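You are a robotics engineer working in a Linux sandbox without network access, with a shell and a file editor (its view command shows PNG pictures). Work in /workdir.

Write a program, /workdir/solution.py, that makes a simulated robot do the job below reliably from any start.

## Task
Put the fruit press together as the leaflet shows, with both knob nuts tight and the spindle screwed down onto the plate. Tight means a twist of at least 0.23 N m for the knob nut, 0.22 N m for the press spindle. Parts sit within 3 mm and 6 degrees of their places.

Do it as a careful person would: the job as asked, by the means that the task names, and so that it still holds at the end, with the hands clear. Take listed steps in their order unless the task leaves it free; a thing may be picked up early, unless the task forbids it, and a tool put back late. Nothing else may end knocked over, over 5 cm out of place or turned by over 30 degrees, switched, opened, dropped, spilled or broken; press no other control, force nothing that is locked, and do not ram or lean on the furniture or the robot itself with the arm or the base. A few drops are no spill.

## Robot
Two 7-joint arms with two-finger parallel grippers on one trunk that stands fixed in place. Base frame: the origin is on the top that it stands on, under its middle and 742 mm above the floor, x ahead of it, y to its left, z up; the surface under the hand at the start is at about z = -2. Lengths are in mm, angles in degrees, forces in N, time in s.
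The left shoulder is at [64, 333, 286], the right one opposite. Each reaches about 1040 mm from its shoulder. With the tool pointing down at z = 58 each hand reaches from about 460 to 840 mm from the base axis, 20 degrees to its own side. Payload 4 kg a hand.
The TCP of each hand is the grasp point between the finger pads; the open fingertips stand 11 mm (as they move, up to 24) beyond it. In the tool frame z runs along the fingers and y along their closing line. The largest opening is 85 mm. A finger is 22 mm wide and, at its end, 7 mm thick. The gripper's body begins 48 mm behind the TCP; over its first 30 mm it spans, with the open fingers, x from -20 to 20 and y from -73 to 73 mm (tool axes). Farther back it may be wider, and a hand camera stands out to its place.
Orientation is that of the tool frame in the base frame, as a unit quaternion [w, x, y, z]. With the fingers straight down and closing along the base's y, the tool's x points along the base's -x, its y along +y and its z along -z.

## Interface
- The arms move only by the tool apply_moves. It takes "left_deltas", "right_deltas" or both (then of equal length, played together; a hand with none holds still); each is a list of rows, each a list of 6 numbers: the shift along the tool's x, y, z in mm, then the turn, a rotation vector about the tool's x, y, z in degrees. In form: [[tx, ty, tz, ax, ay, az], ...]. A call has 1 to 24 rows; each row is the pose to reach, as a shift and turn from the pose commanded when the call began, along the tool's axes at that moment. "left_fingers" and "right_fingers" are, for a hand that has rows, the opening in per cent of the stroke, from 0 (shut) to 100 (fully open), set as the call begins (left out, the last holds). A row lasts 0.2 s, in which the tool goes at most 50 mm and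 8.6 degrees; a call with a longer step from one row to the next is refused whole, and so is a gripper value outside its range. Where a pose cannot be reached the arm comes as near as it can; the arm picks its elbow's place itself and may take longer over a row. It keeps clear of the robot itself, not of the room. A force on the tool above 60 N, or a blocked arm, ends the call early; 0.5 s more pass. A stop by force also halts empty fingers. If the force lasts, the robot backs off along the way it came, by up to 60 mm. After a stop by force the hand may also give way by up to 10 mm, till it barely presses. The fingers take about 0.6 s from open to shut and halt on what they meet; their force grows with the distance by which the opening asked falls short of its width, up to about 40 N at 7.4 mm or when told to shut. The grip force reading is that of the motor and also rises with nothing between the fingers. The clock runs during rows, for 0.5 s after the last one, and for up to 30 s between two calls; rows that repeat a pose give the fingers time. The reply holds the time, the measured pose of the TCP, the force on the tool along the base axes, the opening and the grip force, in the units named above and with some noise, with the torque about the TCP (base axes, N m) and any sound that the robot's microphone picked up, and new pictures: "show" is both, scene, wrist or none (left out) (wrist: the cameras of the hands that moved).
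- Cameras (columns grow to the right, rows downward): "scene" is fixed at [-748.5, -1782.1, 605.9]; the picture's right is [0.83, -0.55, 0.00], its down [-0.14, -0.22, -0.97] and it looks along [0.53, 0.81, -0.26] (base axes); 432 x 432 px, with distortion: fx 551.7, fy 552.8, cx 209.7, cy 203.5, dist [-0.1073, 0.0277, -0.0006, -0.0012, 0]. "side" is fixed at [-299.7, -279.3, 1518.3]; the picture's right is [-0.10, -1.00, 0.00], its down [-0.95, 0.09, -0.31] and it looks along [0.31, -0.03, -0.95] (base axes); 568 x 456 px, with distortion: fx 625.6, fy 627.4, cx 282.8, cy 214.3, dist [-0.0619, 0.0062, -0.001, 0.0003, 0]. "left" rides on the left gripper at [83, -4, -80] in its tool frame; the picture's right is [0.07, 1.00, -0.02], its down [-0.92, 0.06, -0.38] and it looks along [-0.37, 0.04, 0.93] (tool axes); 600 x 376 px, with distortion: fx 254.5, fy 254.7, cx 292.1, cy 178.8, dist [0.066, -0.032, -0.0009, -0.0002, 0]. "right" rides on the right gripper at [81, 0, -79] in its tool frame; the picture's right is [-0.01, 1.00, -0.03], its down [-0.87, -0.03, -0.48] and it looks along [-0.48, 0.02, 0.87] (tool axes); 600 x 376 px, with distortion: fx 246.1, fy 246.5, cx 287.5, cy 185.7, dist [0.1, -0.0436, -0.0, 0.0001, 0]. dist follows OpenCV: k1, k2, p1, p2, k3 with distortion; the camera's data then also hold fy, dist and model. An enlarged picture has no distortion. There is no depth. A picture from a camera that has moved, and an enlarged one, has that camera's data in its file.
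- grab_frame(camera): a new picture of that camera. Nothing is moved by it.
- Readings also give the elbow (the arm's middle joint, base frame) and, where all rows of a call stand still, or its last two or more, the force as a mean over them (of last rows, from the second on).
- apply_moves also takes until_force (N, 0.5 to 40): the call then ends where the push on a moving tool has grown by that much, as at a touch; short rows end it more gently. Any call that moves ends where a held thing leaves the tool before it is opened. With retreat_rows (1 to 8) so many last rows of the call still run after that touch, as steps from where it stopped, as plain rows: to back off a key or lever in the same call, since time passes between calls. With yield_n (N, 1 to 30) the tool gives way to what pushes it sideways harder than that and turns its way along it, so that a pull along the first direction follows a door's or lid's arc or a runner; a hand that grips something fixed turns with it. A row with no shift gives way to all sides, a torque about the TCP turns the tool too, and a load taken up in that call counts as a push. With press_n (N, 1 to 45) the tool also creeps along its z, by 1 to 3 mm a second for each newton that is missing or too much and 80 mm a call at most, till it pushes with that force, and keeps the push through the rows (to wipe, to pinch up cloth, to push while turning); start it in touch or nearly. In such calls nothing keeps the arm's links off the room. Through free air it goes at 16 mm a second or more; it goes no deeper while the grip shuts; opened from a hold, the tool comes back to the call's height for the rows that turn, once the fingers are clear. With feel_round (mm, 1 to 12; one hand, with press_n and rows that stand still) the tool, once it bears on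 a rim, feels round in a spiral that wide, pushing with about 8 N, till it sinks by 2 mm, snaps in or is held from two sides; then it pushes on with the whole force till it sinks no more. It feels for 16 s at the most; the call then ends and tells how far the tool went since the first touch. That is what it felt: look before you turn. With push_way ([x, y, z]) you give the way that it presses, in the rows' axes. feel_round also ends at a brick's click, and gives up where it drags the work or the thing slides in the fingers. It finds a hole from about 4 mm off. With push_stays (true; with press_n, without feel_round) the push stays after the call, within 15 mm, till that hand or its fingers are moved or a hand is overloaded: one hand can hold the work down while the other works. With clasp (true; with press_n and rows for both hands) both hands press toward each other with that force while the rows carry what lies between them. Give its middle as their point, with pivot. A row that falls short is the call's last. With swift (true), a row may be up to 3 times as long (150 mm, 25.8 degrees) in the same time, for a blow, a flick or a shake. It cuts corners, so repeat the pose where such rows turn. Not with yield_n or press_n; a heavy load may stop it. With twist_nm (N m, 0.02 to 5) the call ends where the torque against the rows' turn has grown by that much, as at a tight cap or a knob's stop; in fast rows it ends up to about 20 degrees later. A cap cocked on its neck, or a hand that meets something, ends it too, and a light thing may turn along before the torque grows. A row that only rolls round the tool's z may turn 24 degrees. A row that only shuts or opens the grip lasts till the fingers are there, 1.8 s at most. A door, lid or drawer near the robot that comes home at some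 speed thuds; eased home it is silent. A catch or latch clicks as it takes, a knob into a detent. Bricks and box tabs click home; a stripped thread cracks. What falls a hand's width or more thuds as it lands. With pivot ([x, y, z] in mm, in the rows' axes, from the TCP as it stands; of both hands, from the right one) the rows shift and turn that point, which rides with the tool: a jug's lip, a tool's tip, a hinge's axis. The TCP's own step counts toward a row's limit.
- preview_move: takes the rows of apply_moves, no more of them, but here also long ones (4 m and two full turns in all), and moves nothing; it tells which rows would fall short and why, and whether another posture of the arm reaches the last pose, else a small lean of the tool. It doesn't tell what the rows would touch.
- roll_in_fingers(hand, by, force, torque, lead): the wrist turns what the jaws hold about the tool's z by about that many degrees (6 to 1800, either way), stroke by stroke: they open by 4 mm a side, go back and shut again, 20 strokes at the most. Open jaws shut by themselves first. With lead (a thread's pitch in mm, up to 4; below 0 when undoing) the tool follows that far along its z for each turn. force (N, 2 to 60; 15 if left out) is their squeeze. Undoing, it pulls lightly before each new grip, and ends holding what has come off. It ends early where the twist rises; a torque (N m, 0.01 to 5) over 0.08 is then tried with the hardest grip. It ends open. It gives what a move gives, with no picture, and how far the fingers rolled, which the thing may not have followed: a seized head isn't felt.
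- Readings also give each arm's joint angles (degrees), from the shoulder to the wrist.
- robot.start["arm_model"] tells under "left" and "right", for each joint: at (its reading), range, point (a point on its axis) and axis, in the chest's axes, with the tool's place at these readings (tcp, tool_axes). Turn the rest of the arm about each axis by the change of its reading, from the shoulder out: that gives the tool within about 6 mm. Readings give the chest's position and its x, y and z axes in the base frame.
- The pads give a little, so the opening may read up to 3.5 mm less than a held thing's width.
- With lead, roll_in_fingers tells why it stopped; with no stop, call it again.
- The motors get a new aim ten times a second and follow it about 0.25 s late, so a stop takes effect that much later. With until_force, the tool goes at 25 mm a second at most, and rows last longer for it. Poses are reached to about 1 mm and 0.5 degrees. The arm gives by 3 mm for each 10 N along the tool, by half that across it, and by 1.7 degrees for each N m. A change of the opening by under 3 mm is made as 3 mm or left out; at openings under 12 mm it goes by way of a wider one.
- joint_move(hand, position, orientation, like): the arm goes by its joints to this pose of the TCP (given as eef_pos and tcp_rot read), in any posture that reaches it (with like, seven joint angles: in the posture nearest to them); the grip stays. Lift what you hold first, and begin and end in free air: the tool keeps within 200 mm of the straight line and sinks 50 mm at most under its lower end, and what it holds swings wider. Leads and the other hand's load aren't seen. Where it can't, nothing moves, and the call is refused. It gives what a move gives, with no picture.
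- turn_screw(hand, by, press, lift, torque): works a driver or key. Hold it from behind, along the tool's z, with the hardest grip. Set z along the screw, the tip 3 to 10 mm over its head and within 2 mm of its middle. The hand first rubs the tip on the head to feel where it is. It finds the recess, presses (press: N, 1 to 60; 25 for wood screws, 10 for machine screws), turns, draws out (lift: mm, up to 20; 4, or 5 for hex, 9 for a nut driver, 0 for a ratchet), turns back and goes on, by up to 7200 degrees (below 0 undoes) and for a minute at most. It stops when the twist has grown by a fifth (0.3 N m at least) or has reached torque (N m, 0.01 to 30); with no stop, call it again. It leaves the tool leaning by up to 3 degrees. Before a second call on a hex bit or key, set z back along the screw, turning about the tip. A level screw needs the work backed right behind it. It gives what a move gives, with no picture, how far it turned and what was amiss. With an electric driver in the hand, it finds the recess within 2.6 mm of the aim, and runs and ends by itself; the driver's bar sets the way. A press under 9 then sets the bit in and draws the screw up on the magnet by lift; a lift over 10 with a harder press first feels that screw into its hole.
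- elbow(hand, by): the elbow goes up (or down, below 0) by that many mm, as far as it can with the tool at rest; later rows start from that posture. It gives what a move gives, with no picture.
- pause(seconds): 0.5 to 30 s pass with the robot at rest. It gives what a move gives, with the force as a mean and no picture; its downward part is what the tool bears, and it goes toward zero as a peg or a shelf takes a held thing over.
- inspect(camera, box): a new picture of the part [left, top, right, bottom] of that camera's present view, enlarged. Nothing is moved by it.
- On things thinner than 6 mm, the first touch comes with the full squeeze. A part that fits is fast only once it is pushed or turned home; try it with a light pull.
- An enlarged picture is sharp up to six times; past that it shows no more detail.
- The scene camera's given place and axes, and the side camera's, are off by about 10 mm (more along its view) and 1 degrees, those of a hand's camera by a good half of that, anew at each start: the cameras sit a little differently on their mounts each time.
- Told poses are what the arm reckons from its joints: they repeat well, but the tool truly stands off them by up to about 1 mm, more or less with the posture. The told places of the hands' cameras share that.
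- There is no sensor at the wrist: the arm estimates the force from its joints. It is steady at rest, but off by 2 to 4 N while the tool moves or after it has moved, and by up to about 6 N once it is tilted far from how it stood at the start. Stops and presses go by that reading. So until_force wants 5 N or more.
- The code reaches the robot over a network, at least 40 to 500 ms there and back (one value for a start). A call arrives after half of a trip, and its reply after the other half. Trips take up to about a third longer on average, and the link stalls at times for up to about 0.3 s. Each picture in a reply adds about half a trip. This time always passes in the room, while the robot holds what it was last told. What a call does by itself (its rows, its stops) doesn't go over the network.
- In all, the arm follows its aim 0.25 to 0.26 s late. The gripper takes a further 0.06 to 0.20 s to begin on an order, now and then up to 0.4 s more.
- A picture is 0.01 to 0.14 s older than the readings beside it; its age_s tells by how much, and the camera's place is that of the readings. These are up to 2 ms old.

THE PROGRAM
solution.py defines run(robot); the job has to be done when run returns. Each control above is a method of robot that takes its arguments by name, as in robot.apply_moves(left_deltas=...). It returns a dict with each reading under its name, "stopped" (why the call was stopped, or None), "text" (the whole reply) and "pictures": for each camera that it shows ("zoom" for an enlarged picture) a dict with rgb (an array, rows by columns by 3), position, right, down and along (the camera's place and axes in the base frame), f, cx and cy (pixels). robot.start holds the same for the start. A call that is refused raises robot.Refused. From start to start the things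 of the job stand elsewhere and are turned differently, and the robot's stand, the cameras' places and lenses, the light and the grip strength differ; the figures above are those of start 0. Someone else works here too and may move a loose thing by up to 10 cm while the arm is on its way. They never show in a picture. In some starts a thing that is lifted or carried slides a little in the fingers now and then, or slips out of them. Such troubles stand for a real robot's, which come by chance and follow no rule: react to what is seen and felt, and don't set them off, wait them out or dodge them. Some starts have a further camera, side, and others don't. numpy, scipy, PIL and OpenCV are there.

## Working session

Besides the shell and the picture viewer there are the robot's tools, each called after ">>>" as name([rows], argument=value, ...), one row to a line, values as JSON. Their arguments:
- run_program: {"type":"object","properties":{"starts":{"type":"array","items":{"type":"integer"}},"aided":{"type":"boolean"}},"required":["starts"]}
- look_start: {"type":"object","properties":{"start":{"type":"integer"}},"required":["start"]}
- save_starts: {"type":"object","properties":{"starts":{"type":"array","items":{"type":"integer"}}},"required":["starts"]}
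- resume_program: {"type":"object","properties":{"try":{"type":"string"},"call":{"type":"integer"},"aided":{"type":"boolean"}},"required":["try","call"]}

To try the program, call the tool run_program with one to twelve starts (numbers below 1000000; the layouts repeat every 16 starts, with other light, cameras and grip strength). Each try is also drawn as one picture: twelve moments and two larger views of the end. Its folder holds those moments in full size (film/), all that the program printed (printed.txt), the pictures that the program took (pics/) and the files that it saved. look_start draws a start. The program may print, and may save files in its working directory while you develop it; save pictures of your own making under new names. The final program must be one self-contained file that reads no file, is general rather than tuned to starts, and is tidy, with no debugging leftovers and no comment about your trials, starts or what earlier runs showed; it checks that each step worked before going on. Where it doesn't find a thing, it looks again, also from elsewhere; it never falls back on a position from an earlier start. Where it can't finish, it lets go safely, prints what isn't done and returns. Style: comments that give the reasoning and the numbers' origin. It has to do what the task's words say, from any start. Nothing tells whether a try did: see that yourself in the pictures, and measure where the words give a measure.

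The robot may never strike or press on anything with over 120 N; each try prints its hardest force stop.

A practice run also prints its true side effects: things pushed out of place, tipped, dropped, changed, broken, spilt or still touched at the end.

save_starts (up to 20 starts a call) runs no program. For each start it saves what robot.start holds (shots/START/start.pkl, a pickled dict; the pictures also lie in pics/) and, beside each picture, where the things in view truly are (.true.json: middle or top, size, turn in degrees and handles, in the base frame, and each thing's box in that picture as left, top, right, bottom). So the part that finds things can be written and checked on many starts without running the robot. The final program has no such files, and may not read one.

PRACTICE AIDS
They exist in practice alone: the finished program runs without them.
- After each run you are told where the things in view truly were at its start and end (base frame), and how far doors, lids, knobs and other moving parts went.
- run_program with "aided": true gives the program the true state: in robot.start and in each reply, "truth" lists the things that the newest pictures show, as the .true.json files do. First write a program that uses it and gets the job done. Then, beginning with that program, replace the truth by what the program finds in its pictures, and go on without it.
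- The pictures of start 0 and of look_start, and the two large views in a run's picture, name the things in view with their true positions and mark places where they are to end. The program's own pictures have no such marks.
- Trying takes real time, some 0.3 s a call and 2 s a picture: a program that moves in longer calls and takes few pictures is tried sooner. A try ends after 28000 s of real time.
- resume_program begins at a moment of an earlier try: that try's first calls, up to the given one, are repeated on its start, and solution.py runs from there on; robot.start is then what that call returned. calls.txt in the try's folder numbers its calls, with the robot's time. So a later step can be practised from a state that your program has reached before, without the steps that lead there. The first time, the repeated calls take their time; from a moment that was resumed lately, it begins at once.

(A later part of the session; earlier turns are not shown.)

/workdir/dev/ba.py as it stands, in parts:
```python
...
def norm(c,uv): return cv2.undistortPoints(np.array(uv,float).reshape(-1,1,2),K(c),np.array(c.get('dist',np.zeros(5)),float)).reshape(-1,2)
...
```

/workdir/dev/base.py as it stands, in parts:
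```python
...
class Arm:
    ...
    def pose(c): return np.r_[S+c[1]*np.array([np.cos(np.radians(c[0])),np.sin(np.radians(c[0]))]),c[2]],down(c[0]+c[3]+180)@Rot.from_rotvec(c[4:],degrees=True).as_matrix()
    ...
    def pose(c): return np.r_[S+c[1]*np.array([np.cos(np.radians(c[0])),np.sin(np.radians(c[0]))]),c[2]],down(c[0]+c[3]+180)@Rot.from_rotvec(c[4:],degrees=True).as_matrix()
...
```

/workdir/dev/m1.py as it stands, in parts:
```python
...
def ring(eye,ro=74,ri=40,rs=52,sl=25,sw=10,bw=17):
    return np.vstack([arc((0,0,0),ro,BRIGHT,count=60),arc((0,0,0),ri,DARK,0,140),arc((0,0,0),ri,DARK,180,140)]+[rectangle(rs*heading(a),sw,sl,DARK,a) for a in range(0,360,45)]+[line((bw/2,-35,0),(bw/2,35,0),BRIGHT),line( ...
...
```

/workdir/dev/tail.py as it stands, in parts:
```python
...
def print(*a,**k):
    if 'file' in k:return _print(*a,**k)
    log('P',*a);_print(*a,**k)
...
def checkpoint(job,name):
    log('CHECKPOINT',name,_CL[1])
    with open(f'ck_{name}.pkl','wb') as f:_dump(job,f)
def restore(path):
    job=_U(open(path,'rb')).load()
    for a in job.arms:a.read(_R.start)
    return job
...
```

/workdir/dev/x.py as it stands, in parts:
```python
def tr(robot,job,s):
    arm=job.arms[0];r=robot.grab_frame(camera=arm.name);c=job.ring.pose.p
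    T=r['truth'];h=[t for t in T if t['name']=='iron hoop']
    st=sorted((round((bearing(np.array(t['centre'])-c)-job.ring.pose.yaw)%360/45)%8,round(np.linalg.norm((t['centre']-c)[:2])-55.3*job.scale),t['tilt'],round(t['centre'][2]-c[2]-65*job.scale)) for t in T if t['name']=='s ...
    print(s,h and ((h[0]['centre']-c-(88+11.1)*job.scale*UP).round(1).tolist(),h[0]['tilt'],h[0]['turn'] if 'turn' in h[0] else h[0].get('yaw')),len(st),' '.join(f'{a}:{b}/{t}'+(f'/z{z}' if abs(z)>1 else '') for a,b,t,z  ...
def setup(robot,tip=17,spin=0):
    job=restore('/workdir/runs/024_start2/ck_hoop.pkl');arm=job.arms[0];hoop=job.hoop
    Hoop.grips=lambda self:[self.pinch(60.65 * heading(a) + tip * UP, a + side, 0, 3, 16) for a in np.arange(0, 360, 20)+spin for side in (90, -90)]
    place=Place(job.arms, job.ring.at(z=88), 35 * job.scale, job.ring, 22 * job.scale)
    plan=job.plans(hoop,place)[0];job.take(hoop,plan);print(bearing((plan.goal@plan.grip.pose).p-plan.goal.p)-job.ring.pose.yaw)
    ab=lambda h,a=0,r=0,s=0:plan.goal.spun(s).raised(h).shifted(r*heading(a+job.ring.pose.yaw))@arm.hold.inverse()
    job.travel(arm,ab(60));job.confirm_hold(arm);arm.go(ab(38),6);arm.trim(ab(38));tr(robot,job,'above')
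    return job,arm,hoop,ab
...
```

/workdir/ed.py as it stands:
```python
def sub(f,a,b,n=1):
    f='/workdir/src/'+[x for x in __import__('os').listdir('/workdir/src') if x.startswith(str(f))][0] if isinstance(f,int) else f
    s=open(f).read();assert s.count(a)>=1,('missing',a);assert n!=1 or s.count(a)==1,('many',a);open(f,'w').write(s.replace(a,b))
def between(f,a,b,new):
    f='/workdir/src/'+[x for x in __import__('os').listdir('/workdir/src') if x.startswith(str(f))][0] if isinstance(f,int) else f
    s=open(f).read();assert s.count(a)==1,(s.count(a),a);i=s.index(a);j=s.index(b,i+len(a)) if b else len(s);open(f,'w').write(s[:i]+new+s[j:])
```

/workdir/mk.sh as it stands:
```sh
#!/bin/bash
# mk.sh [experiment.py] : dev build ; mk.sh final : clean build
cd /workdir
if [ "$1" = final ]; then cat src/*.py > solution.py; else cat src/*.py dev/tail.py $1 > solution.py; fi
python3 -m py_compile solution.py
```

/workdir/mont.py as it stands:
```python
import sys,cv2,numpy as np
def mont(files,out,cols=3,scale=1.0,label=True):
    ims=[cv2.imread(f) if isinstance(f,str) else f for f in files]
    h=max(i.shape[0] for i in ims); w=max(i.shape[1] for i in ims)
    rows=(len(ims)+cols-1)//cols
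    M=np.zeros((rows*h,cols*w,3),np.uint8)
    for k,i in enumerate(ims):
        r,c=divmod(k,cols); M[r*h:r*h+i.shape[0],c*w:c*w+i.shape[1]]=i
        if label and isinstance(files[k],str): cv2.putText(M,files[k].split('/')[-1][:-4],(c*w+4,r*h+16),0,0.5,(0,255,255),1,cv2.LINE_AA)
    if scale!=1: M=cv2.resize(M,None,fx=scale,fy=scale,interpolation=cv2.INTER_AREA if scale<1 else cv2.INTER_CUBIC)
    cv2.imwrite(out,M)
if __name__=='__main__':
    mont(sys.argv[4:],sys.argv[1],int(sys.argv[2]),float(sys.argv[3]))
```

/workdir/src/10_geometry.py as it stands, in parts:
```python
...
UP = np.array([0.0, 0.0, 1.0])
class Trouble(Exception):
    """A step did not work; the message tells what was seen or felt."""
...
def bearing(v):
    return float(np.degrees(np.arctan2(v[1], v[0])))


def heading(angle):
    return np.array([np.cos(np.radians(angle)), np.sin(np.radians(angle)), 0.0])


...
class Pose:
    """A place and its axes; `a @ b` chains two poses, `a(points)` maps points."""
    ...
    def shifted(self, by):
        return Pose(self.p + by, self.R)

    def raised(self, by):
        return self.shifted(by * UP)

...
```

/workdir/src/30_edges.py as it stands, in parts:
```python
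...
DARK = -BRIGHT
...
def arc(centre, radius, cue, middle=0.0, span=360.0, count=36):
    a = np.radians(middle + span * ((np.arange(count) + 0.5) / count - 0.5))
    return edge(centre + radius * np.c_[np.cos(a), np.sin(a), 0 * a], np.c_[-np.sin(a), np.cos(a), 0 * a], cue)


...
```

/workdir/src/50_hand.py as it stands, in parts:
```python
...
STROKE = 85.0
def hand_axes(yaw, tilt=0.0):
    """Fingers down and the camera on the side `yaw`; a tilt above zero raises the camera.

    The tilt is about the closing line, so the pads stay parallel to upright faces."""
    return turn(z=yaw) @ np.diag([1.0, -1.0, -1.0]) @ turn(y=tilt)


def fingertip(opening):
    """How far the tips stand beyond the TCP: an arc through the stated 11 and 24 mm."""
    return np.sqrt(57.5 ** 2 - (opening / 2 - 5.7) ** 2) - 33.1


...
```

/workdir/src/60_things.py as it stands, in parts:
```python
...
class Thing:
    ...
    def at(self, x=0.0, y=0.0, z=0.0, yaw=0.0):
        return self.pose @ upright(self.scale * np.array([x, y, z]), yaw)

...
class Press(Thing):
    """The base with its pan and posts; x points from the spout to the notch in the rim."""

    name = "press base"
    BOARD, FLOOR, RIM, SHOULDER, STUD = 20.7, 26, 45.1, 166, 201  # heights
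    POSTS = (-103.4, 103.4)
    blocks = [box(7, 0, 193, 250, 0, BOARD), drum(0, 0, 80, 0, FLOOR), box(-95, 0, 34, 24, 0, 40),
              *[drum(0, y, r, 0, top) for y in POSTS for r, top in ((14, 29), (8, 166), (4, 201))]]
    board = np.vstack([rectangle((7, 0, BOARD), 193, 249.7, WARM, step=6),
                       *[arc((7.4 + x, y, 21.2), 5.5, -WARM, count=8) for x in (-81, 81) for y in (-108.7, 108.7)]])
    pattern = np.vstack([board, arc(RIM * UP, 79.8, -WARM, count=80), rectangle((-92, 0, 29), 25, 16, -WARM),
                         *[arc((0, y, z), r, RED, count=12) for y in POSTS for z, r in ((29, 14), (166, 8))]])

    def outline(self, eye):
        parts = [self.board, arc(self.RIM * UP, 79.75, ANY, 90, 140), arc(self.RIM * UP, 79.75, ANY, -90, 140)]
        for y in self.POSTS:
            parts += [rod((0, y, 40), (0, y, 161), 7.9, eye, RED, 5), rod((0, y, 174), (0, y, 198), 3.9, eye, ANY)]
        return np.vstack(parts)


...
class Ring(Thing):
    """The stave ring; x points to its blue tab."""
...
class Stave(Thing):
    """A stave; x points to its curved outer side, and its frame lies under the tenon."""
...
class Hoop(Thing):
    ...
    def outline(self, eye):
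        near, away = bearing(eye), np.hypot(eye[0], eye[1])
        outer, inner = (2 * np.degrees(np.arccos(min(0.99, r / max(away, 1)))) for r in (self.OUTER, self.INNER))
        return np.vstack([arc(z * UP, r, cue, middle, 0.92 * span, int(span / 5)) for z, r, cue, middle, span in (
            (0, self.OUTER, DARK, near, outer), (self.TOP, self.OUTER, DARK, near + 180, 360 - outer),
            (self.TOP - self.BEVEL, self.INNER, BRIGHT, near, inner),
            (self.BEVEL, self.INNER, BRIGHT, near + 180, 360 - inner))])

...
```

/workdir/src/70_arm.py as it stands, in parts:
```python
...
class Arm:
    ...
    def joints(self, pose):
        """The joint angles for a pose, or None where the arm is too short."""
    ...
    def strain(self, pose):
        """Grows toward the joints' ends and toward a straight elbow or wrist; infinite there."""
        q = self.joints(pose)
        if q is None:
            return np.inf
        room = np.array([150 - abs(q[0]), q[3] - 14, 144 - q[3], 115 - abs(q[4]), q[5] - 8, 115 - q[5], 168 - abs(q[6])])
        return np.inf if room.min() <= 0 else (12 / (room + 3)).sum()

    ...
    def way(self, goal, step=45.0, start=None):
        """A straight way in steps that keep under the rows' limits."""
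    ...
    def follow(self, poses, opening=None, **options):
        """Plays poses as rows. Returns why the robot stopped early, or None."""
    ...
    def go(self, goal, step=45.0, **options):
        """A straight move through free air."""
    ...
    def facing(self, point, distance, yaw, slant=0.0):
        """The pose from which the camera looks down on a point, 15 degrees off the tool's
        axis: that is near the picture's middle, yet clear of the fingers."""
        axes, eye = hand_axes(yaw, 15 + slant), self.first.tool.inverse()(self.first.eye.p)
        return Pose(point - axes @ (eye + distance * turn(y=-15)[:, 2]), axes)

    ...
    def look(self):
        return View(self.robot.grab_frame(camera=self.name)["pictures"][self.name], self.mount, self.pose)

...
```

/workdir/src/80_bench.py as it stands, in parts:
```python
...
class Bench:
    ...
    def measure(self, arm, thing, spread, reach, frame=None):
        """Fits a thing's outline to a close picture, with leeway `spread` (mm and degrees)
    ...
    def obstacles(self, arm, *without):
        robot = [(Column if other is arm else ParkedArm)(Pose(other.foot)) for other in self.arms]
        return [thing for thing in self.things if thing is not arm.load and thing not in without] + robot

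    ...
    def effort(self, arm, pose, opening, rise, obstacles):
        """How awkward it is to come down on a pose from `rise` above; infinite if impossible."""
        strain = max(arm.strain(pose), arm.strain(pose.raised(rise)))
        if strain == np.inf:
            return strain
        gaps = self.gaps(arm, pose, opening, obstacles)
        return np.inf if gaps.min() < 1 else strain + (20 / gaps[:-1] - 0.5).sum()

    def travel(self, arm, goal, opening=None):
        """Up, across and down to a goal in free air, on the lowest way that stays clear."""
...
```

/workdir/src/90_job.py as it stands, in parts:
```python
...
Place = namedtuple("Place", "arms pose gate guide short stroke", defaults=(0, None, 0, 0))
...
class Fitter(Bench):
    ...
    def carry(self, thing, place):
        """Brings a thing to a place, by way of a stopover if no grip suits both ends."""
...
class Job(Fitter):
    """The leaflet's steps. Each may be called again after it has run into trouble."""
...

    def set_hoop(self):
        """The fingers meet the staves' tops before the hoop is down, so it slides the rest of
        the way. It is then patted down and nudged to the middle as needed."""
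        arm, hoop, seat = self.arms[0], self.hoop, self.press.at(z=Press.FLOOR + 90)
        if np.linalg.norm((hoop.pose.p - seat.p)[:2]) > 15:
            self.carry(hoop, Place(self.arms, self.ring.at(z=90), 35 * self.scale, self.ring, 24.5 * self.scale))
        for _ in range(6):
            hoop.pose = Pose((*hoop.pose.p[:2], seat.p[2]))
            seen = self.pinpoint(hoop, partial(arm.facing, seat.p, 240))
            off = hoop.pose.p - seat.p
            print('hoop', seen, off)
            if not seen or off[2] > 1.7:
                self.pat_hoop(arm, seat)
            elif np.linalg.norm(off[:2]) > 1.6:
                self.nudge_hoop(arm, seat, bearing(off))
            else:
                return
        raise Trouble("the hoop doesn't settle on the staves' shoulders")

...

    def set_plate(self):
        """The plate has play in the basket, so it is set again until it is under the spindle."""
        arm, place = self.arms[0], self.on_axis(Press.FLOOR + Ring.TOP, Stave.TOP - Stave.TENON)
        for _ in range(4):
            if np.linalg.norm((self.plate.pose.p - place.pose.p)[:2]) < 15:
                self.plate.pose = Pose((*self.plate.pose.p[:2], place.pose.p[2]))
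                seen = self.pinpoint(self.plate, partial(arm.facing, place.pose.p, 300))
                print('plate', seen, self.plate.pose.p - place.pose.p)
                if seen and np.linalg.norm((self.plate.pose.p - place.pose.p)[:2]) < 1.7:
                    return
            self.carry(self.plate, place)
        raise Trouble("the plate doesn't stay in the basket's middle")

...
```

>>> resume_program(try="024_start2", call=260, aided=true)

```text
start 2: the program ran to its end; ended at 673 s after 56 calls; force stops 0; side effects: none; picture: runs/030_start2/film.png
truly, at the start (base frame, mm): stave ring middle [361.0, 482.0, 10.0], turned -93.0 degrees; stave middle [199.0, 136.0, 59.0], turned 47.0 degrees; stave middle [166.0, 101.0, 59.0], turned 47.0 degrees; stave middle [133.0, 66.0, 59.0], turned 50.0 degrees; stave middle [100.0, 31.0, 59.0], turned 42.0 degrees; stave middle [242.0, 95.0, 59.0], turned -133.0 degrees; stave middle [209.0, 60.0, 59.0], turned -133.0 degrees; stave middle [176.0, 25.0, 59.0], turned -133.0 degrees; stave middle [144.0, -10.0, 59.0], turned -133.0 degrees; iron hoop middle [334.0, -195.0, 9.0], turned -114.0 degrees; pressing plate middle [521.0, 636.0, 48.0], turned -102.0 degrees; cross beam middle [194.0, 442.0, 14.0], turned -97.0 degrees; knob nut middle [238.0, 705.0, 8.0], turned -90.0 degrees; knob nut middle [430.0, 670.0, 8.0], turned -83.0 degrees; press spindle middle [498.0, -45.0, 51.0], turned 33.0 degrees; spindle block middle [498.0, -45.0, 19.0], turned -115.0 degrees
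truly, at the end (base frame, mm): stave ring middle [398.0, 213.0, 35.0], turned -102.0 degrees; stave middle [397.0, 264.0, 86.0], turned -12.0 degrees; stave middle [359.0, 258.0, 85.0], turned 33.0 degrees; stave middle [336.0, 226.0, 85.0], turned 78.0 degrees; stave middle [344.0, 186.0, 85.0], turned 123.0 degrees; stave middle [377.0, 163.0, 85.0], turned 169.0 degrees; stave middle [416.0, 172.0, 85.0], turned -146.0 degrees; stave middle [436.0, 204.0, 86.0], turned -101.0 degrees; stave middle [428.0, 241.0, 86.0], turned -57.0 degrees; iron hoop middle [381.0, 210.0, 137.0], turned -86.0 degrees; pressing plate middle [521.0, 636.0, 48.0], turned -102.0 degrees; cross beam middle [194.0, 442.0, 14.0], turned -97.0 degrees; knob nut middle [238.0, 705.0, 8.0], turned -90.0 degrees; knob nut middle [430.0, 670.0, 8.0], turned -83.0 degrees; press spindle middle [498.0, -45.0, 51.0], turned 33.0 degrees; leaflet middle [709.0, 259.0, 126.0], turned -98.0 degrees
-5.629274824059394e-12
above ([-0.2, 0.1, 39.3], 0, -85.0) 8  186.1 [ 0.5  0.4 -1.8]
24 lag 0.9 ([-0.2, 0.1, 25.3], 0, -85.0) 8  172.6 [1.8 2.1 2.3]
21 lag 3.8 ([-0.2, 0.1, 25.3], 0, -85.0) 8  172.5 [0.1 1.4 7.6]
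18 lag 5.0 ([0.8, -0.9, 25.3], 1, -85.0) 8 1:1/1 170.7 [-1.6  1.4  8.9]
16 lag 4.6 ([-0.2, 0.1, 23.3], 2, -85.0) 8 1:0/1 168.3 [-0.7 -1.5  9.3]
14 lag 5.1 ([-0.2, 0.1, 22.3], 3, -85.0) 8 1:0/1 166.8 [-0.8  0.1  8.7]
17 lag 2.1 ([-0.2, 0.1, 22.3], 3, -85.0) 8 1:0/1 166.8 [ 0.7 -0.8  2.1]
20 lag -0.7 ([-1.2, 0.1, 22.3], 3, -85.0) 8 0:0/1 1:0/1 167.0 [ 1.1  0.1 -2.5]
22 lag -0.2 ([-0.2, 0.1, 25.3], 2, -85.0) 8 0:1/1 1:0/2/z3 169.5 [ 0.2  2.9 -2.6]
19 lag 0.4 ([-1.2, 0.1, 22.3], 2, -85.0) 8 0:1/1 1:0/2 167.1 [ 0.1  2.1 -0.1]
circle 2 lag 0.5 ([-0.2, 0.1, 22.3], 2, -85.0) 8 0:1/1 1:0/2 2:0/1 167.2 [ 0.3  0.  -1.9]
open ([-5.2, -3.9, 19.3], 3, -86.0) 8 0:-2/4 1:-3/5 2:-2/4 3:-1/1 7:-1/1 166.4 [ 0.6 -1.6  0.2]
up ([-5.2, -3.9, 19.3], 3, -86.0) 8 0:-2/4 1:-3/5 2:-2/4 3:-1/1 7:-1/1 227.5 [ 0.1  0.5 -1.5]
wait ([-5.2, -3.9, 19.3], 3, -86.0) 8 0:-2/4 1:-3/5 2:-2/4 3:-1/1 7:-1/1 227.5 [ 0.1  0.5 -1.5]
wait ([-5.2, -3.9, 19.3], 3, -86.0) 8 0:-2/4 1:-3/5 2:-2/4 3:-1/1 7:-1/1 227.5 [ 0.1  0.5 -1.5]
end ([-5.2, -3.9, 19.3], 3, -86.0) 8 0:-2/4 1:-3/5 2:-2/4 3:-1/1 7:-1/1 256.8 [1.  0.1 1.2]
```

```bash
cd /workdir && cat dev/h.py > dev/x.py; cat >> dev/x.py <<'EOF'
def main(robot):
    job,arm,hoop,ab=setup(robot,16,6)
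    for h in (28,27,26,25,24,23,22):
        arm.follow(arm.way(ab(h,45,1),2)+[ab(h,45,1)]*2);tr(robot,job,f'{h} lag {arm.pose.p[2]-ab(h).p[2]:.1f}')
        arm.go(ab(h+6,45,1),3);tr(robot,job,'    up')
    for h in (35,40,45,55):
        arm.go(ab(h,45,1),3);tr(robot,job,'    up');v=arm.look();cv2.imwrite(f'z{h}.jpg',v.rgb[:,:,::-1])
EOF
./mk.sh dev/x.py; grep -n -i -E "click|sound|heard|thud" runs/0{24,25,26,27,29,30}_start2/log.txt | cut -c1-260 | head
```

```text
(no output)
```

>>> resume_program(try="024_start2", call=260, aided=true)

```text
start 2: the program ran to its end; ended at 642 s after 57 calls; force stops 0; side effects: fp hoop is still touched; picture: runs/031_start2/film.png
truly, at the start (base frame, mm): stave ring middle [361.0, 482.0, 10.0], turned -93.0 degrees; stave middle [199.0, 136.0, 59.0], turned 47.0 degrees; stave middle [166.0, 101.0, 59.0], turned 47.0 degrees; stave middle [133.0, 66.0, 59.0], turned 50.0 degrees; stave middle [100.0, 31.0, 59.0], turned 42.0 degrees; stave middle [242.0, 95.0, 59.0], turned -133.0 degrees; stave middle [209.0, 60.0, 59.0], turned -133.0 degrees; stave middle [176.0, 25.0, 59.0], turned -133.0 degrees; stave middle [144.0, -10.0, 59.0], turned -133.0 degrees; iron hoop middle [334.0, -195.0, 9.0], turned -114.0 degrees; pressing plate middle [521.0, 636.0, 48.0], turned -102.0 degrees; cross beam middle [194.0, 442.0, 14.0], turned -97.0 degrees; knob nut middle [238.0, 705.0, 8.0], turned -90.0 degrees; knob nut middle [430.0, 670.0, 8.0], turned -83.0 degrees; press spindle middle [498.0, -45.0, 51.0], turned 33.0 degrees; spindle block middle [498.0, -45.0, 19.0], turned -115.0 degrees
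truly, at the end (base frame, mm): stave ring middle [396.0, 214.0, 35.0], turned -100.0 degrees; stave middle [395.0, 267.0, 115.0], turned -11.0 degrees; stave middle [356.0, 259.0, 85.0], turned 34.0 degrees; stave middle [334.0, 225.0, 85.0], turned 79.0 degrees; stave middle [343.0, 185.0, 85.0], turned 124.0 degrees; stave middle [376.0, 163.0, 85.0], turned 170.0 degrees; stave middle [416.0, 172.0, 85.0], turned -146.0 degrees; stave middle [438.0, 206.0, 85.0], turned -101.0 degrees; stave middle [430.0, 245.0, 85.0], turned -56.0 degrees; iron hoop middle [387.0, 215.0, 173.0], turned -85.0 degrees; pressing plate middle [521.0, 636.0, 48.0], turned -102.0 degrees; cross beam middle [194.0, 442.0, 14.0], turned -97.0 degrees; knob nut middle [238.0, 705.0, 8.0], turned -90.0 degrees; knob nut middle [430.0, 670.0, 8.0], turned -83.0 degrees; press spindle middle [498.0, -45.0, 51.0], turned 33.0 degrees; stave rack middle [171.0, 63.0, 9.0], turned -133.0 degrees
-133.999999999999
above ([0.8, 0.1, 38.3], 0, -85.0) 8  184.5 [1.4 0.3 0.4]
28 lag -0.4 ([0.8, 1.1, 28.3], 0, -85.0) 8  174.9 [ 1.1 -0.7 -0.7]
    up ([0.8, 0.1, 34.3], 0, -85.0) 8  181.6 [ 0.7  0.8 -3.3]
27 lag -0.5 ([0.8, 1.1, 27.3], 0, -85.0) 8  173.8 [ 1.2  1.3 -2.5]
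    up ([0.8, 0.1, 33.3], 0, -85.0) 8  180.6 [-0.6 -0.3 -3.5]
26 lag -0.1 ([0.8, 0.1, 26.3], 0, -85.0) 8  173.2 [ 1.4  0.5 -1. ]
    up ([0.8, 1.1, 31.3], 0, -85.0) 8 7:0/0/z6 179.2 [ 1.1  1.6 -4.8]
25 lag 0.6 ([0.8, 1.1, 25.3], 0, -85.0) 8  172.9 [0.3 1.  0.3]
    up ([0.8, 1.1, 31.3], 0, -85.0) 8 7:-1/0/z5 178.2 [ 0.4  0.2 -1.6]
24 lag 1.0 ([0.8, 1.1, 25.3], 0, -85.0) 8  172.3 [ 0.2 -0.4  1.9]
    up ([0.8, 0.1, 30.3], 0, -85.0) 8 2:0/0/z5 177.3 [ 1.3 -0.8 -2.3]
23 lag 1.1 ([0.8, 0.1, 24.3], 1, -85.0) 8 2:1/1 171.4 [ 0.6 -0.9  1.4]
    up ([-0.2, 0.1, 29.3], 0, -85.0) 8 2:1/0/z4 176.0 [ 1.7  0.7 -4.5]
22 lag 1.6 ([0.8, 0.1, 24.3], 1, -85.0) 8 2:1/1 170.9 [ 0.1 -0.8  2. ]
    up ([-0.2, 1.1, 28.3], 1, -85.0) 8 2:1/1/z4 174.9 [ 0.6  1.1 -2.4]
    up ([0.8, 1.1, 35.3], 0, -85.0) 8 2:1/0/z11 182.2 [ 1.6 -0.6 -3. ]
    up ([0.8, 1.1, 40.3], 0, -85.0) 8 2:1/0/z15 187.0 [ 2.3  0.7 -2.7]
    up ([0.8, 0.1, 45.3], 0, -85.0) 8 2:1/0/z20 192.2 [ 3.3  1.4 -3.2]
    up ([0.8, 1.1, 55.3], 0, -85.0) 8 2:1/0/z30 202.3 [ 2.2  1.5 -2.9]
```

```bash
cd /workdir && ls runs/031_start2/film; python3 mont.py v/a.png 1 2 runs/031_start2/z55.jpg; grep -v -E "apply|joint" runs/031_start2/log.txt | head -8 | cut -c1-200; grep -E "\['" runs/031_start2/log.txt | cut -c1-300 | head
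```

```text
00_568s.png
01_568s.png
02_600s.png
03_600s.png
04_600s.png
05_600s.png
06_631s.png
07_631s.png
08_631s.png
09_631s.png
10_642s.png
11_642s.png
[0 0s] TAKE iron hoop [ 336.  -196.    -2.2] left cost 13.5 grip [-57.73  -6.07  39.56] yaw -84 tilt 0
[4 577s]   fit 1 iron hoop  0.62 132 x [-2.2   1.29 -0.13  0.    0.    0.  ] at [ 333.8  -194.71   -2.32] yaw 0.0 lean 0.0
[6 580s]   fit 2 iron hoop  0.68 125 x [ 0.07 -0.08  0.17  0.    0.    0.  ] at [ 333.88 -194.79   -2.15] yaw 0.0 lean 0.0
[10 587s]   fit 3 iron hoop HELD 0.92 105 x [-0.42  0.3  -0.18 -0.24  0.25 -0.05] at [ 332.65 -194.25   52.64] yaw 0.1 lean 0.5
[10 587s] P -133.999999999999
[14 595s]   fit 4 iron hoop HELD 0.83 105 x [ 0.34 -0.12  0.43 -3.75 -0.05  0.04] at [384.86 212.58 162.87] yaw 29.4 lean 3.5
[17 600s] P above ([0.8, 0.1, 38.3], 0, -85.0) 8  184.5 [1.4 0.3 0.4]
[19 602s] P 28 lag -0.4 ([0.8, 1.1, 28.3], 0, -85.0) 8  174.9 [ 1.1 -0.7 -0.7]
```

View /workdir/v/a.png

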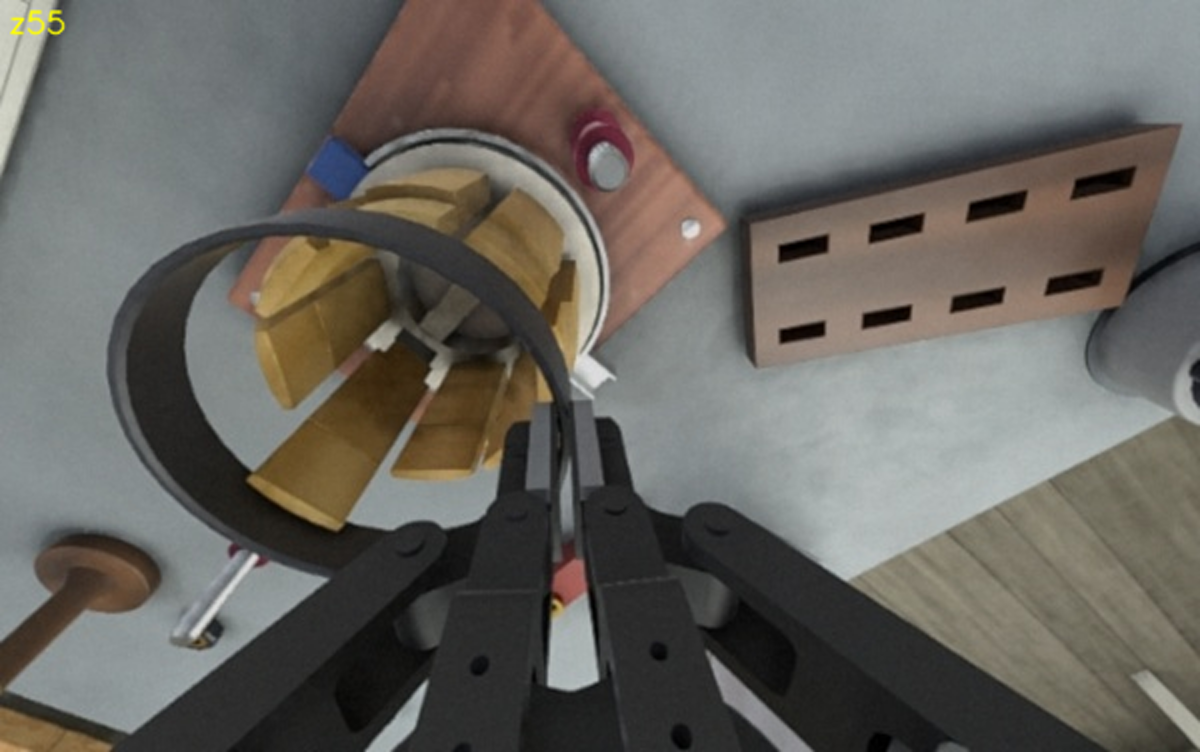

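```bash
cd /workdir && python3 - <<'EOF'
import cv2,numpy as np
a=cv2.imread('runs/029_start2/z0.jpg');b=cv2.imread('runs/030_start2/z0.jpg')
o=np.hstack([cv2.resize(x[40:350,125:440],None,fx=2.2,fy=2.2,interpolation=cv2.INTER_CUBIC) for x in (a,b)])
cv2.imwrite('v/a.png',o)
EOF
grep -n "pin\|P hoop\|P pat" runs/024_start2/log.txt | cut -c1-160 | head -20; sed -n 1,59p dev/data.py
```

```text
37:[36 130s]   pin 3 post's stud [0.85 0.8 ] x [0.01 0.53 1.73 0.11 0.08] at [370.4  116.52 191.83]
42:[42 146s]   pin 5 post's stud [0.69 0.85] x [ 0.02 -0.3   1.89 -0.04  0.12] at [401.2  311.23 191.99]
320:[288 629s]   pin 88 iron hoop [0.13 0.12] x [ 0.1  -0.41 -4.21 -0.02  0.07] at [386.42 213.79 110.55]
321:[288 629s] P hoop False [ 0.61 -0.09  0.  ]
326:[292 644s] P pat [-0.24  0.01 -2.81]
330:[295 652s] P pat [-0.29  0.01 -3.21]
334:[298 659s] P pat [ 0.52  0.17 -1.51]
338:[301 667s] P pat [ 0.55  0.25 -2.21]
345:[309 693s]   pin 90 iron hoop [0.31 0.27] x [-1.13  3.88 -2.79  0.29  0.06] at [386.42 213.79 110.55]
346:[309 693s] P hoop False [ 0.61 -0.09  0.  ]
351:[313 708s] P pat [ 0.46  0.11 -2.51]
355:[316 716s] P pat [-0.39  0.01 -3.21]
359:[319 723s] P pat [ 0.32 -0.23 -1.51]
363:[322 730s] P pat [ 0.45  0.55 -2.01]
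370:[330 756s]   pin 92 iron hoop [0.39 0.4 ] x [-0.8   4.48 -2.84  0.08  0.03] at [386.42 213.79 110.55]
371:[330 756s] P hoop False [ 0.61 -0.09  0.  ]
376:[334 772s] P pat [ 0.46  0.11 -3.21]
380:[337 779s] P pat [ 0.41 -0.09 -3.21]
384:[340 786s] P pat [ 0.42  0.17 -1.21]
388:[343 794s] P pat [ 0.35  0.35 -2.11]
import glob,pickle,os,sys,json,time
src=''.join(open(f).read() for f in sorted(glob.glob('/workdir/src/*.py')))
exec(compile(src,'src','exec'))
sys.path.append('/workdir')
from mont import mont
np.set_printoptions(suppress=True,precision=2,linewidth=200)
def load(run):
    L=pickle.load(open(f'{run}/log.pkl','rb'))
    for c in L:
        if c['rgb'].ndim<3:c['rgb']=cv2.imdecode(c['rgb'],1)
    return L
SUR={int(r.split('start')[1]):r for r in glob.glob('/workdir/runs/00[89]_start*')}
def mounts(k,force=False):
    f=f'/workdir/dev/mount{k}.npy'
    if force or not os.path.exists(f):
        L=load(SUR[k]);M=[]
        for a in('left','right'):
            t=time.time();V=[View(c,Pose(),Pose(c['p'],c['R'])) for c in L if c['arm']==a]
            m,n=calibrate(V);M.append(np.r_[m.p,turn_vector(m.R)]);print(k,a,M[-1],n,round(time.time()-t,1))
        np.save(f,M)
    return {a:Pose(x[:3],turn(*x[3:])) for a,x in zip(('left','right'),np.load(f))}
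def views(k,run=None):
    M=mounts(k);V=[]
    for c in load(run or SUR[k]):
        v=View(c,M[c['arm']],Pose(c['p'],c['R']));v.tag=c['tag'];v.arm=c['arm'];v.truth=c.get('truth');V.append(v)
    return V
def tri(obs):
    A=np.zeros((3,3));b=np.zeros(3)
    for v,uv in obs:
        d=v.eye.R@v.rays(np.array([uv]))[0];Q=np.eye(3)-np.outer(d,d);A+=Q;b+=Q@v.eye.p
    P=np.linalg.solve(A,b);return P,np.array([np.linalg.norm(v.project(P)-uv) for v,uv in obs])
def onz(v,uv,z):
    d=v.eye.R@v.rays(np.array([uv]))[0];return v.eye.p+d*(z-v.eye.p[2])/d[2]
def filev(f,mount):
    c=json.load(open(f[:-4]+'.json'));c['rgb']=cv2.imread(f)[:,:,::-1].copy();return View(c,mount,None)
def ortho(v,pose,half,res):
    g=np.mgrid[-half[1]:half[1]:res,-half[0]:half[0]:res]
    return v.colours(v.project(pose(np.stack([g[1],-g[0],0*g[0]],-1)))).astype(np.uint8)[:,:,::-1].copy()
def draw(v,o,sup=None,z=1):
    im=cv2.resize(v.rgb[:,:,::-1],None,fx=z,fy=z,interpolation=cv2.INTER_CUBIC).copy()
    for i,p in enumerate(v.project(o[:,:3])):
        if abs(p).max()<5000:cv2.circle(im,tuple(np.round(((p+.5)*z-.5)*16).astype(int).tolist()),18,(0,255,0) if sup is None or sup[i]>0 else (0,0,255),-1,cv2.LINE_AA,4)
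    return im
def measure(shape,pose,V,par,free=(3,3,3,0,0,2),s=0.924,reach=5,show=None,cols=3,z=1,ps=1.5):
    names=list(par)
    for it in range(2):
        p0=np.array([par[n] for n in names],float)
        def trace(x,v): return moved(shape(pose.inverse()(v.eye.p)/s,**dict(zip(names,p0+x[6:]))),pose@Pose(x[:3],turn(*x[3:6])),s)
        x,sup=settle(trace,V,list(free)+[ps]*len(names),reach if it==0 else 2)
        ims=[draw(v,trace(x,v),u,z) for v,u in zip(V,sup)]
        pose=pose@Pose(x[:3],turn(*x[3:6]));par=dict(zip(names,(p0+x[6:]).round(2).tolist()))
    print(pose.p,round(pose.yaw,2),round(pose.lean,2),par,np.array([np.nanmean(u) for u in sup]))
    if show:mont(ims,show,cols)
    return pose,ims
_line=line
def fixcounts(n=6):
    global line
    def line(a,b,cue,step=3.0):
        return _line(a,b,cue,np.linalg.norm(np.subtract(b,a))/(n*3/step))
```

View /workdir/v/a.png

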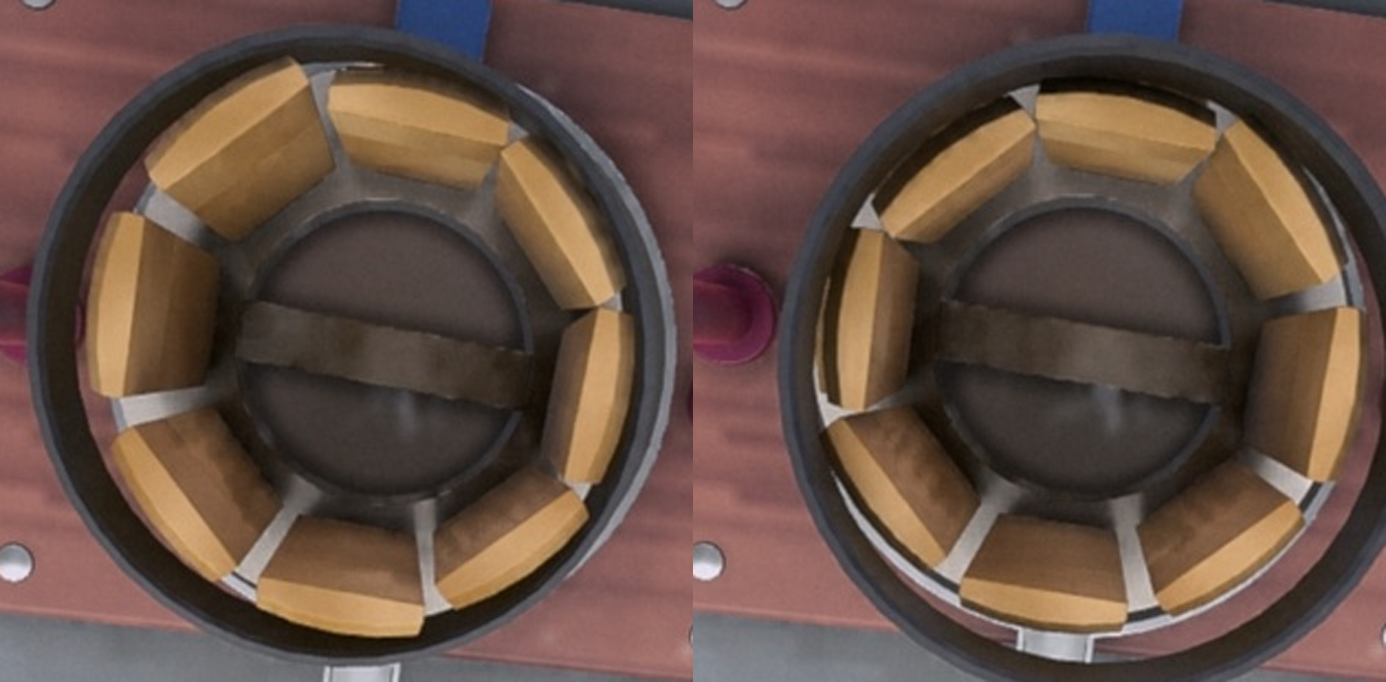

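```bash
cd /workdir
python3 - <<'EOF'
from ed import *
sub(60,"= 20.7, 26, 45.1, 166, 201","= 20.7, 26, 45.1, 166, 202")
sub(60,"POSTS = (-103.4, 103.4)","POSTS = (-103, 103)")
sub(60,"(8, 166), (4, 201)","(8, 166), (4, 202)")
sub(60,"""        near, away = bearing(eye), np.hypot(eye[0], eye[1])
""","""        near, away = bearing(eye), np.hypot(eye[0], eye[1])
        if away < self.INNER:  # from overhead, its upper rim is all that the staves leave in sight
            return np.vstack([arc(self.TOP * UP, self.OUTER, DARK, count=90),
                              arc((self.TOP - self.BEVEL) * UP, self.INNER, DARK, count=45)])
""")
sub(60,"min(0.99, r / max(away, 1))","min(0.99, r / away)")
between(90,"    def set_hoop(self):","    def set_plate(self):",'''    def overlook(self, point, distance):
        """Brings the main arm's camera straight above a point."""
        arm = self.arms[0]
        poses = [arm.facing(point, distance, yaw) for yaw in range(0, 360, 15)]
        poses = [pose for pose in poses if self.effort(arm, pose, STROKE, 0, self.obstacles(arm)) < np.inf]
        if not poses:
            raise Trouble("the hand can't look down into the press")
        self.travel(arm, min(poses, key=lambda pose: arm.strain(pose) + abs(arm.joints(pose)[6] - arm.angles[6]) / 50), STROKE)

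    def set_hoop(self):
        """The inner finger meets the staves' tops when the hoop has only just passed their
        bevels. It is let go there, and pressed the rest of the way, harder if need be."""
        arm, hoop, seat = self.arms[0], self.hoop, self.ring.at(z=Ring.TOP + Stave.SHOULDER - Stave.TENON)
        if np.linalg.norm((hoop.pose.p - seat.p)[:2]) > 20:
            self.carry(hoop, Place(self.arms, seat, (Stave.TOP - Stave.SHOULDER) * self.scale, self.ring, 27 * self.scale))
        for force in (16, 16, 26, 26, 38, 38):
            self.overlook(seat.p, 240)
            hoop.pose = seat.raised(10)
            # It sways with the staves, so about a point at their feet.
            hoop.pose, seen = self.measure(arm, hoop, (1, 1, 10, 3, 3, 0), 14, self.ring.at(z=Ring.TOP))
            if seen < self.SEEN:
                raise Trouble("the hoop isn't seen round the staves")
            off = hoop.pose.p - seat.p
            print('hoop', round(seen, 2), off)
            if np.linalg.norm(off[:2]) < 1.6 and abs(off[2]) < 1.8:
                return
            self.press_hoop(arm, seat, force)
        raise Trouble("the hoop doesn't settle on the staves' shoulders")

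    def press_hoop(self, arm, seat, force):
        """Where the hoop binds on a stave, its weight makes that stave lean in. So the
        fingertips press on the rim astride the stave it has moved away from, and draw it back."""
        off = self.hoop.pose.p - seat.p
        side = self.ring.pose.yaw + 45 * round((bearing(-off) - self.ring.pose.yaw) / 45)
        opening, outward = 34 * self.scale + 5, heading(side)
        # From 54.5 outward, the fingertips cover the rim and miss the corners of the next staves.
        tips = seat.p + (54.5 * self.scale + 11) * outward + (self.hoop.height + fingertip(opening)) * UP
        goal = min((Pose(tips, hand_axes(side + half)) for half in (0, 180)),
                   key=lambda pose: arm.strain(pose) + arm.strain(pose.raised(self.HOVER)))
        shift = ((off @ outward) * outward + off * (1, 1, 0)) / 2  # a stave follows only partly sideways
        self.travel(arm, goal.shifted(shift).raised(self.HOVER), opening)
        arm.go(goal.shifted(shift).raised(max(off[2], 5) + 12), 12)
        start = arm.aim
        arm.follow([start.shifted(-share * shift) for share in np.clip((np.arange(24) - 4) / 5, 0, 1)], press_n=force)
        print('pressed', side - self.ring.pose.yaw, arm.pose.p - goal.p, arm.force)
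        arm.go(goal.raised(self.HOVER), 10)

''')
EOF
cat dev/h.py > dev/x.py; cat >> dev/x.py <<'EOF'
def main(robot):
    job=restore('/workdir/runs/024_start2/ck_hoop.pkl')
    ov=Job.overlook
    def o(self,*a):ov(self,*a);tr(robot,job,'  true')
    Job.overlook=o
    job.set_hoop();checkpoint(job,'plate')
EOF
./mk.sh dev/x.py
```

```text
(no output)
```

>>> resume_program(try="024_start2", call=260, aided=true)

```text
start 2: the program ran to its end; ended at 617 s after 27 calls; force stops 0; side effects: none; picture: runs/032_start2/film.png
truly, at the start (base frame, mm): stave ring middle [361.0, 482.0, 10.0], turned -93.0 degrees; stave middle [199.0, 136.0, 59.0], turned 47.0 degrees; stave middle [166.0, 101.0, 59.0], turned 47.0 degrees; stave middle [133.0, 66.0, 59.0], turned 50.0 degrees; stave middle [100.0, 31.0, 59.0], turned 42.0 degrees; stave middle [242.0, 95.0, 59.0], turned -133.0 degrees; stave middle [209.0, 60.0, 59.0], turned -133.0 degrees; stave middle [176.0, 25.0, 59.0], turned -133.0 degrees; stave middle [144.0, -10.0, 59.0], turned -133.0 degrees; iron hoop middle [334.0, -195.0, 9.0], turned -114.0 degrees; pressing plate middle [521.0, 636.0, 48.0], turned -102.0 degrees; cross beam middle [194.0, 442.0, 14.0], turned -97.0 degrees; knob nut middle [238.0, 705.0, 8.0], turned -90.0 degrees; knob nut middle [430.0, 670.0, 8.0], turned -83.0 degrees; press spindle middle [498.0, -45.0, 51.0], turned 33.0 degrees; spindle block middle [498.0, -45.0, 19.0], turned -115.0 degrees
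truly, at the end (base frame, mm): stave ring middle [397.0, 212.0, 35.0], turned -100.0 degrees; stave middle [395.0, 263.0, 86.0], turned -10.0 degrees; stave middle [357.0, 257.0, 85.0], turned 34.0 degrees; stave middle [335.0, 224.0, 85.0], turned 79.0 degrees; stave middle [343.0, 184.0, 85.0], turned 124.0 degrees; stave middle [377.0, 162.0, 85.0], turned 170.0 degrees; stave middle [416.0, 171.0, 85.0], turned -144.0 degrees; stave middle [435.0, 205.0, 86.0], turned -100.0 degrees; stave middle [427.0, 242.0, 86.0], turned -55.0 degrees; iron hoop middle [379.0, 209.0, 139.0], turned -84.0 degrees; pressing plate middle [521.0, 636.0, 48.0], turned -102.0 degrees; cross beam middle [194.0, 442.0, 14.0], turned -97.0 degrees; knob nut middle [238.0, 705.0, 8.0], turned -90.0 degrees; knob nut middle [430.0, 670.0, 8.0], turned -83.0 degrees; press spindle middle [498.0, -45.0, 51.0], turned 33.0 degrees; leaflet middle [709.0, 259.0, 126.0], turned -98.0 degrees
  true ([-7.3, -4.9, 21.5], 5, -84.0) 8 0:-3/4 1:-4/5 2:-3/4 3:-1/2 7:-1/1 243.9 [ 2.4 -1.4  1.1]
Traceback (most recent call last):
  File "solution.py", line 1701, in run
    try:(globals().get('main') or _run)(_R)
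        ~~~~~~~~~~~~~~~~~~~~~~~~~~~~~~~^^^^
  File "solution.py", line 1722, in main
    job.set_hoop();checkpoint(job,'plate')
    ~~~~~~~~~~~~^^
  File "solution.py", line 1536, in set_hoop
    raise Trouble("the hoop isn't seen round the staves")
<run_path>.Trouble: the hoop isn't seen round the staves
```

```bash
cd /workdir && tail -22 runs/032_start2/log.txt | cut -c1-200 | head -13; python3 mont.py v/a.png 1 1.6 $(ls runs/032_start2/f0*.jpg | tail -1)
```

```text
[18 603s]     apply l (6, [0.4, -0.1, 0.1, -0.0, 0.0, -0.4])  -> [443.5, 202.6, 180.3] F [-0.1, 2.1, -2.9] Tz -0.04 op 3.8 76.8 q3 0.2 q7 81.9  
[19 605s]     apply l (6, [-0.3, 0.2, -0.1, -0.0, 0.0, -0.1])  -> [443.2, 203.2, 180.8] F [2.6, 0.5, -0.1] Tz 0.18 op 3.8 77.7 q3 0.1 q7 81.9  
[20 607s]     apply l (6, [0.1, -0.2, 16.9, 0.0, 0.0, 0.0]) {'until_force': 12} -> [443.4, 202.4, 167.7] F [1.1, 1.2, 6.5] Tz 0.18 op 3.8 77.2 q3 0.0 q7 81.5  
[21 607s]   fit 7 iron hoop HELD 0.55 78 x [ 0.    0.07 -0.81  1.01  0.55 -0.  ] at [386.58 213.06 131.52] yaw 29.7 lean 1.2
[22 610s]     apply l (4, [0.0, 0.0, 0.0, 0.0, 0.0, 0.0]) {'left_fingers': 22.2} -> [443.3, 202.6, 167.9] F [0.9, 0.5, -0.2] Tz 0.18 op 18.9 0.4 q3 -0.1 q7 81.7  
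[23 612s]     apply l (7, [-0.2, 1.0, -70.0, 0.0, 0.0, 0.0])  -> [442.2, 203.2, 234.4] F [2.6, -1.1, -1.5] Tz 0.17 op 18.9 0.1 q3 -0.6 q7 81.6  
[24 614s]     joint l   -> [372.8, 266.4, 244.2] F [2.5, -1.4, 1.2] Tz -0.03 op 18.9 0.0 q3 5.5 q7 88.2  
[25 616s]     apply l (2, [0.0, 0.0, 0.0, 0.0, 0.0, 0.0]) {'left_fingers': 100.0} -> [373.0, 266.1, 243.9] F [2.4, -1.4, 1.1] Tz -0.01 op 84.8 0.0 q3 5.4 q7 88.1  
[26 616s] P   true ([-7.3, -4.9, 21.5], 5, -84.0) 8 0:-3/4 1:-4/5 2:-3/4 3:-1/2 7:-1/1 243.9 [ 2.4 -1.4  1.1]
[27 616s]   fit 8 iron hoop  0.24 129 x [  0.01  -0.05 -25.21   0.93  -0.5    0.  ] at [385.33 212.82  91.82] yaw -10.6 lean 1.1
[27 616s] Traceback (most recent call last):
  File "solution.py", line 1701, in run
    try:(globals().get('main') or _run)(_R)
```

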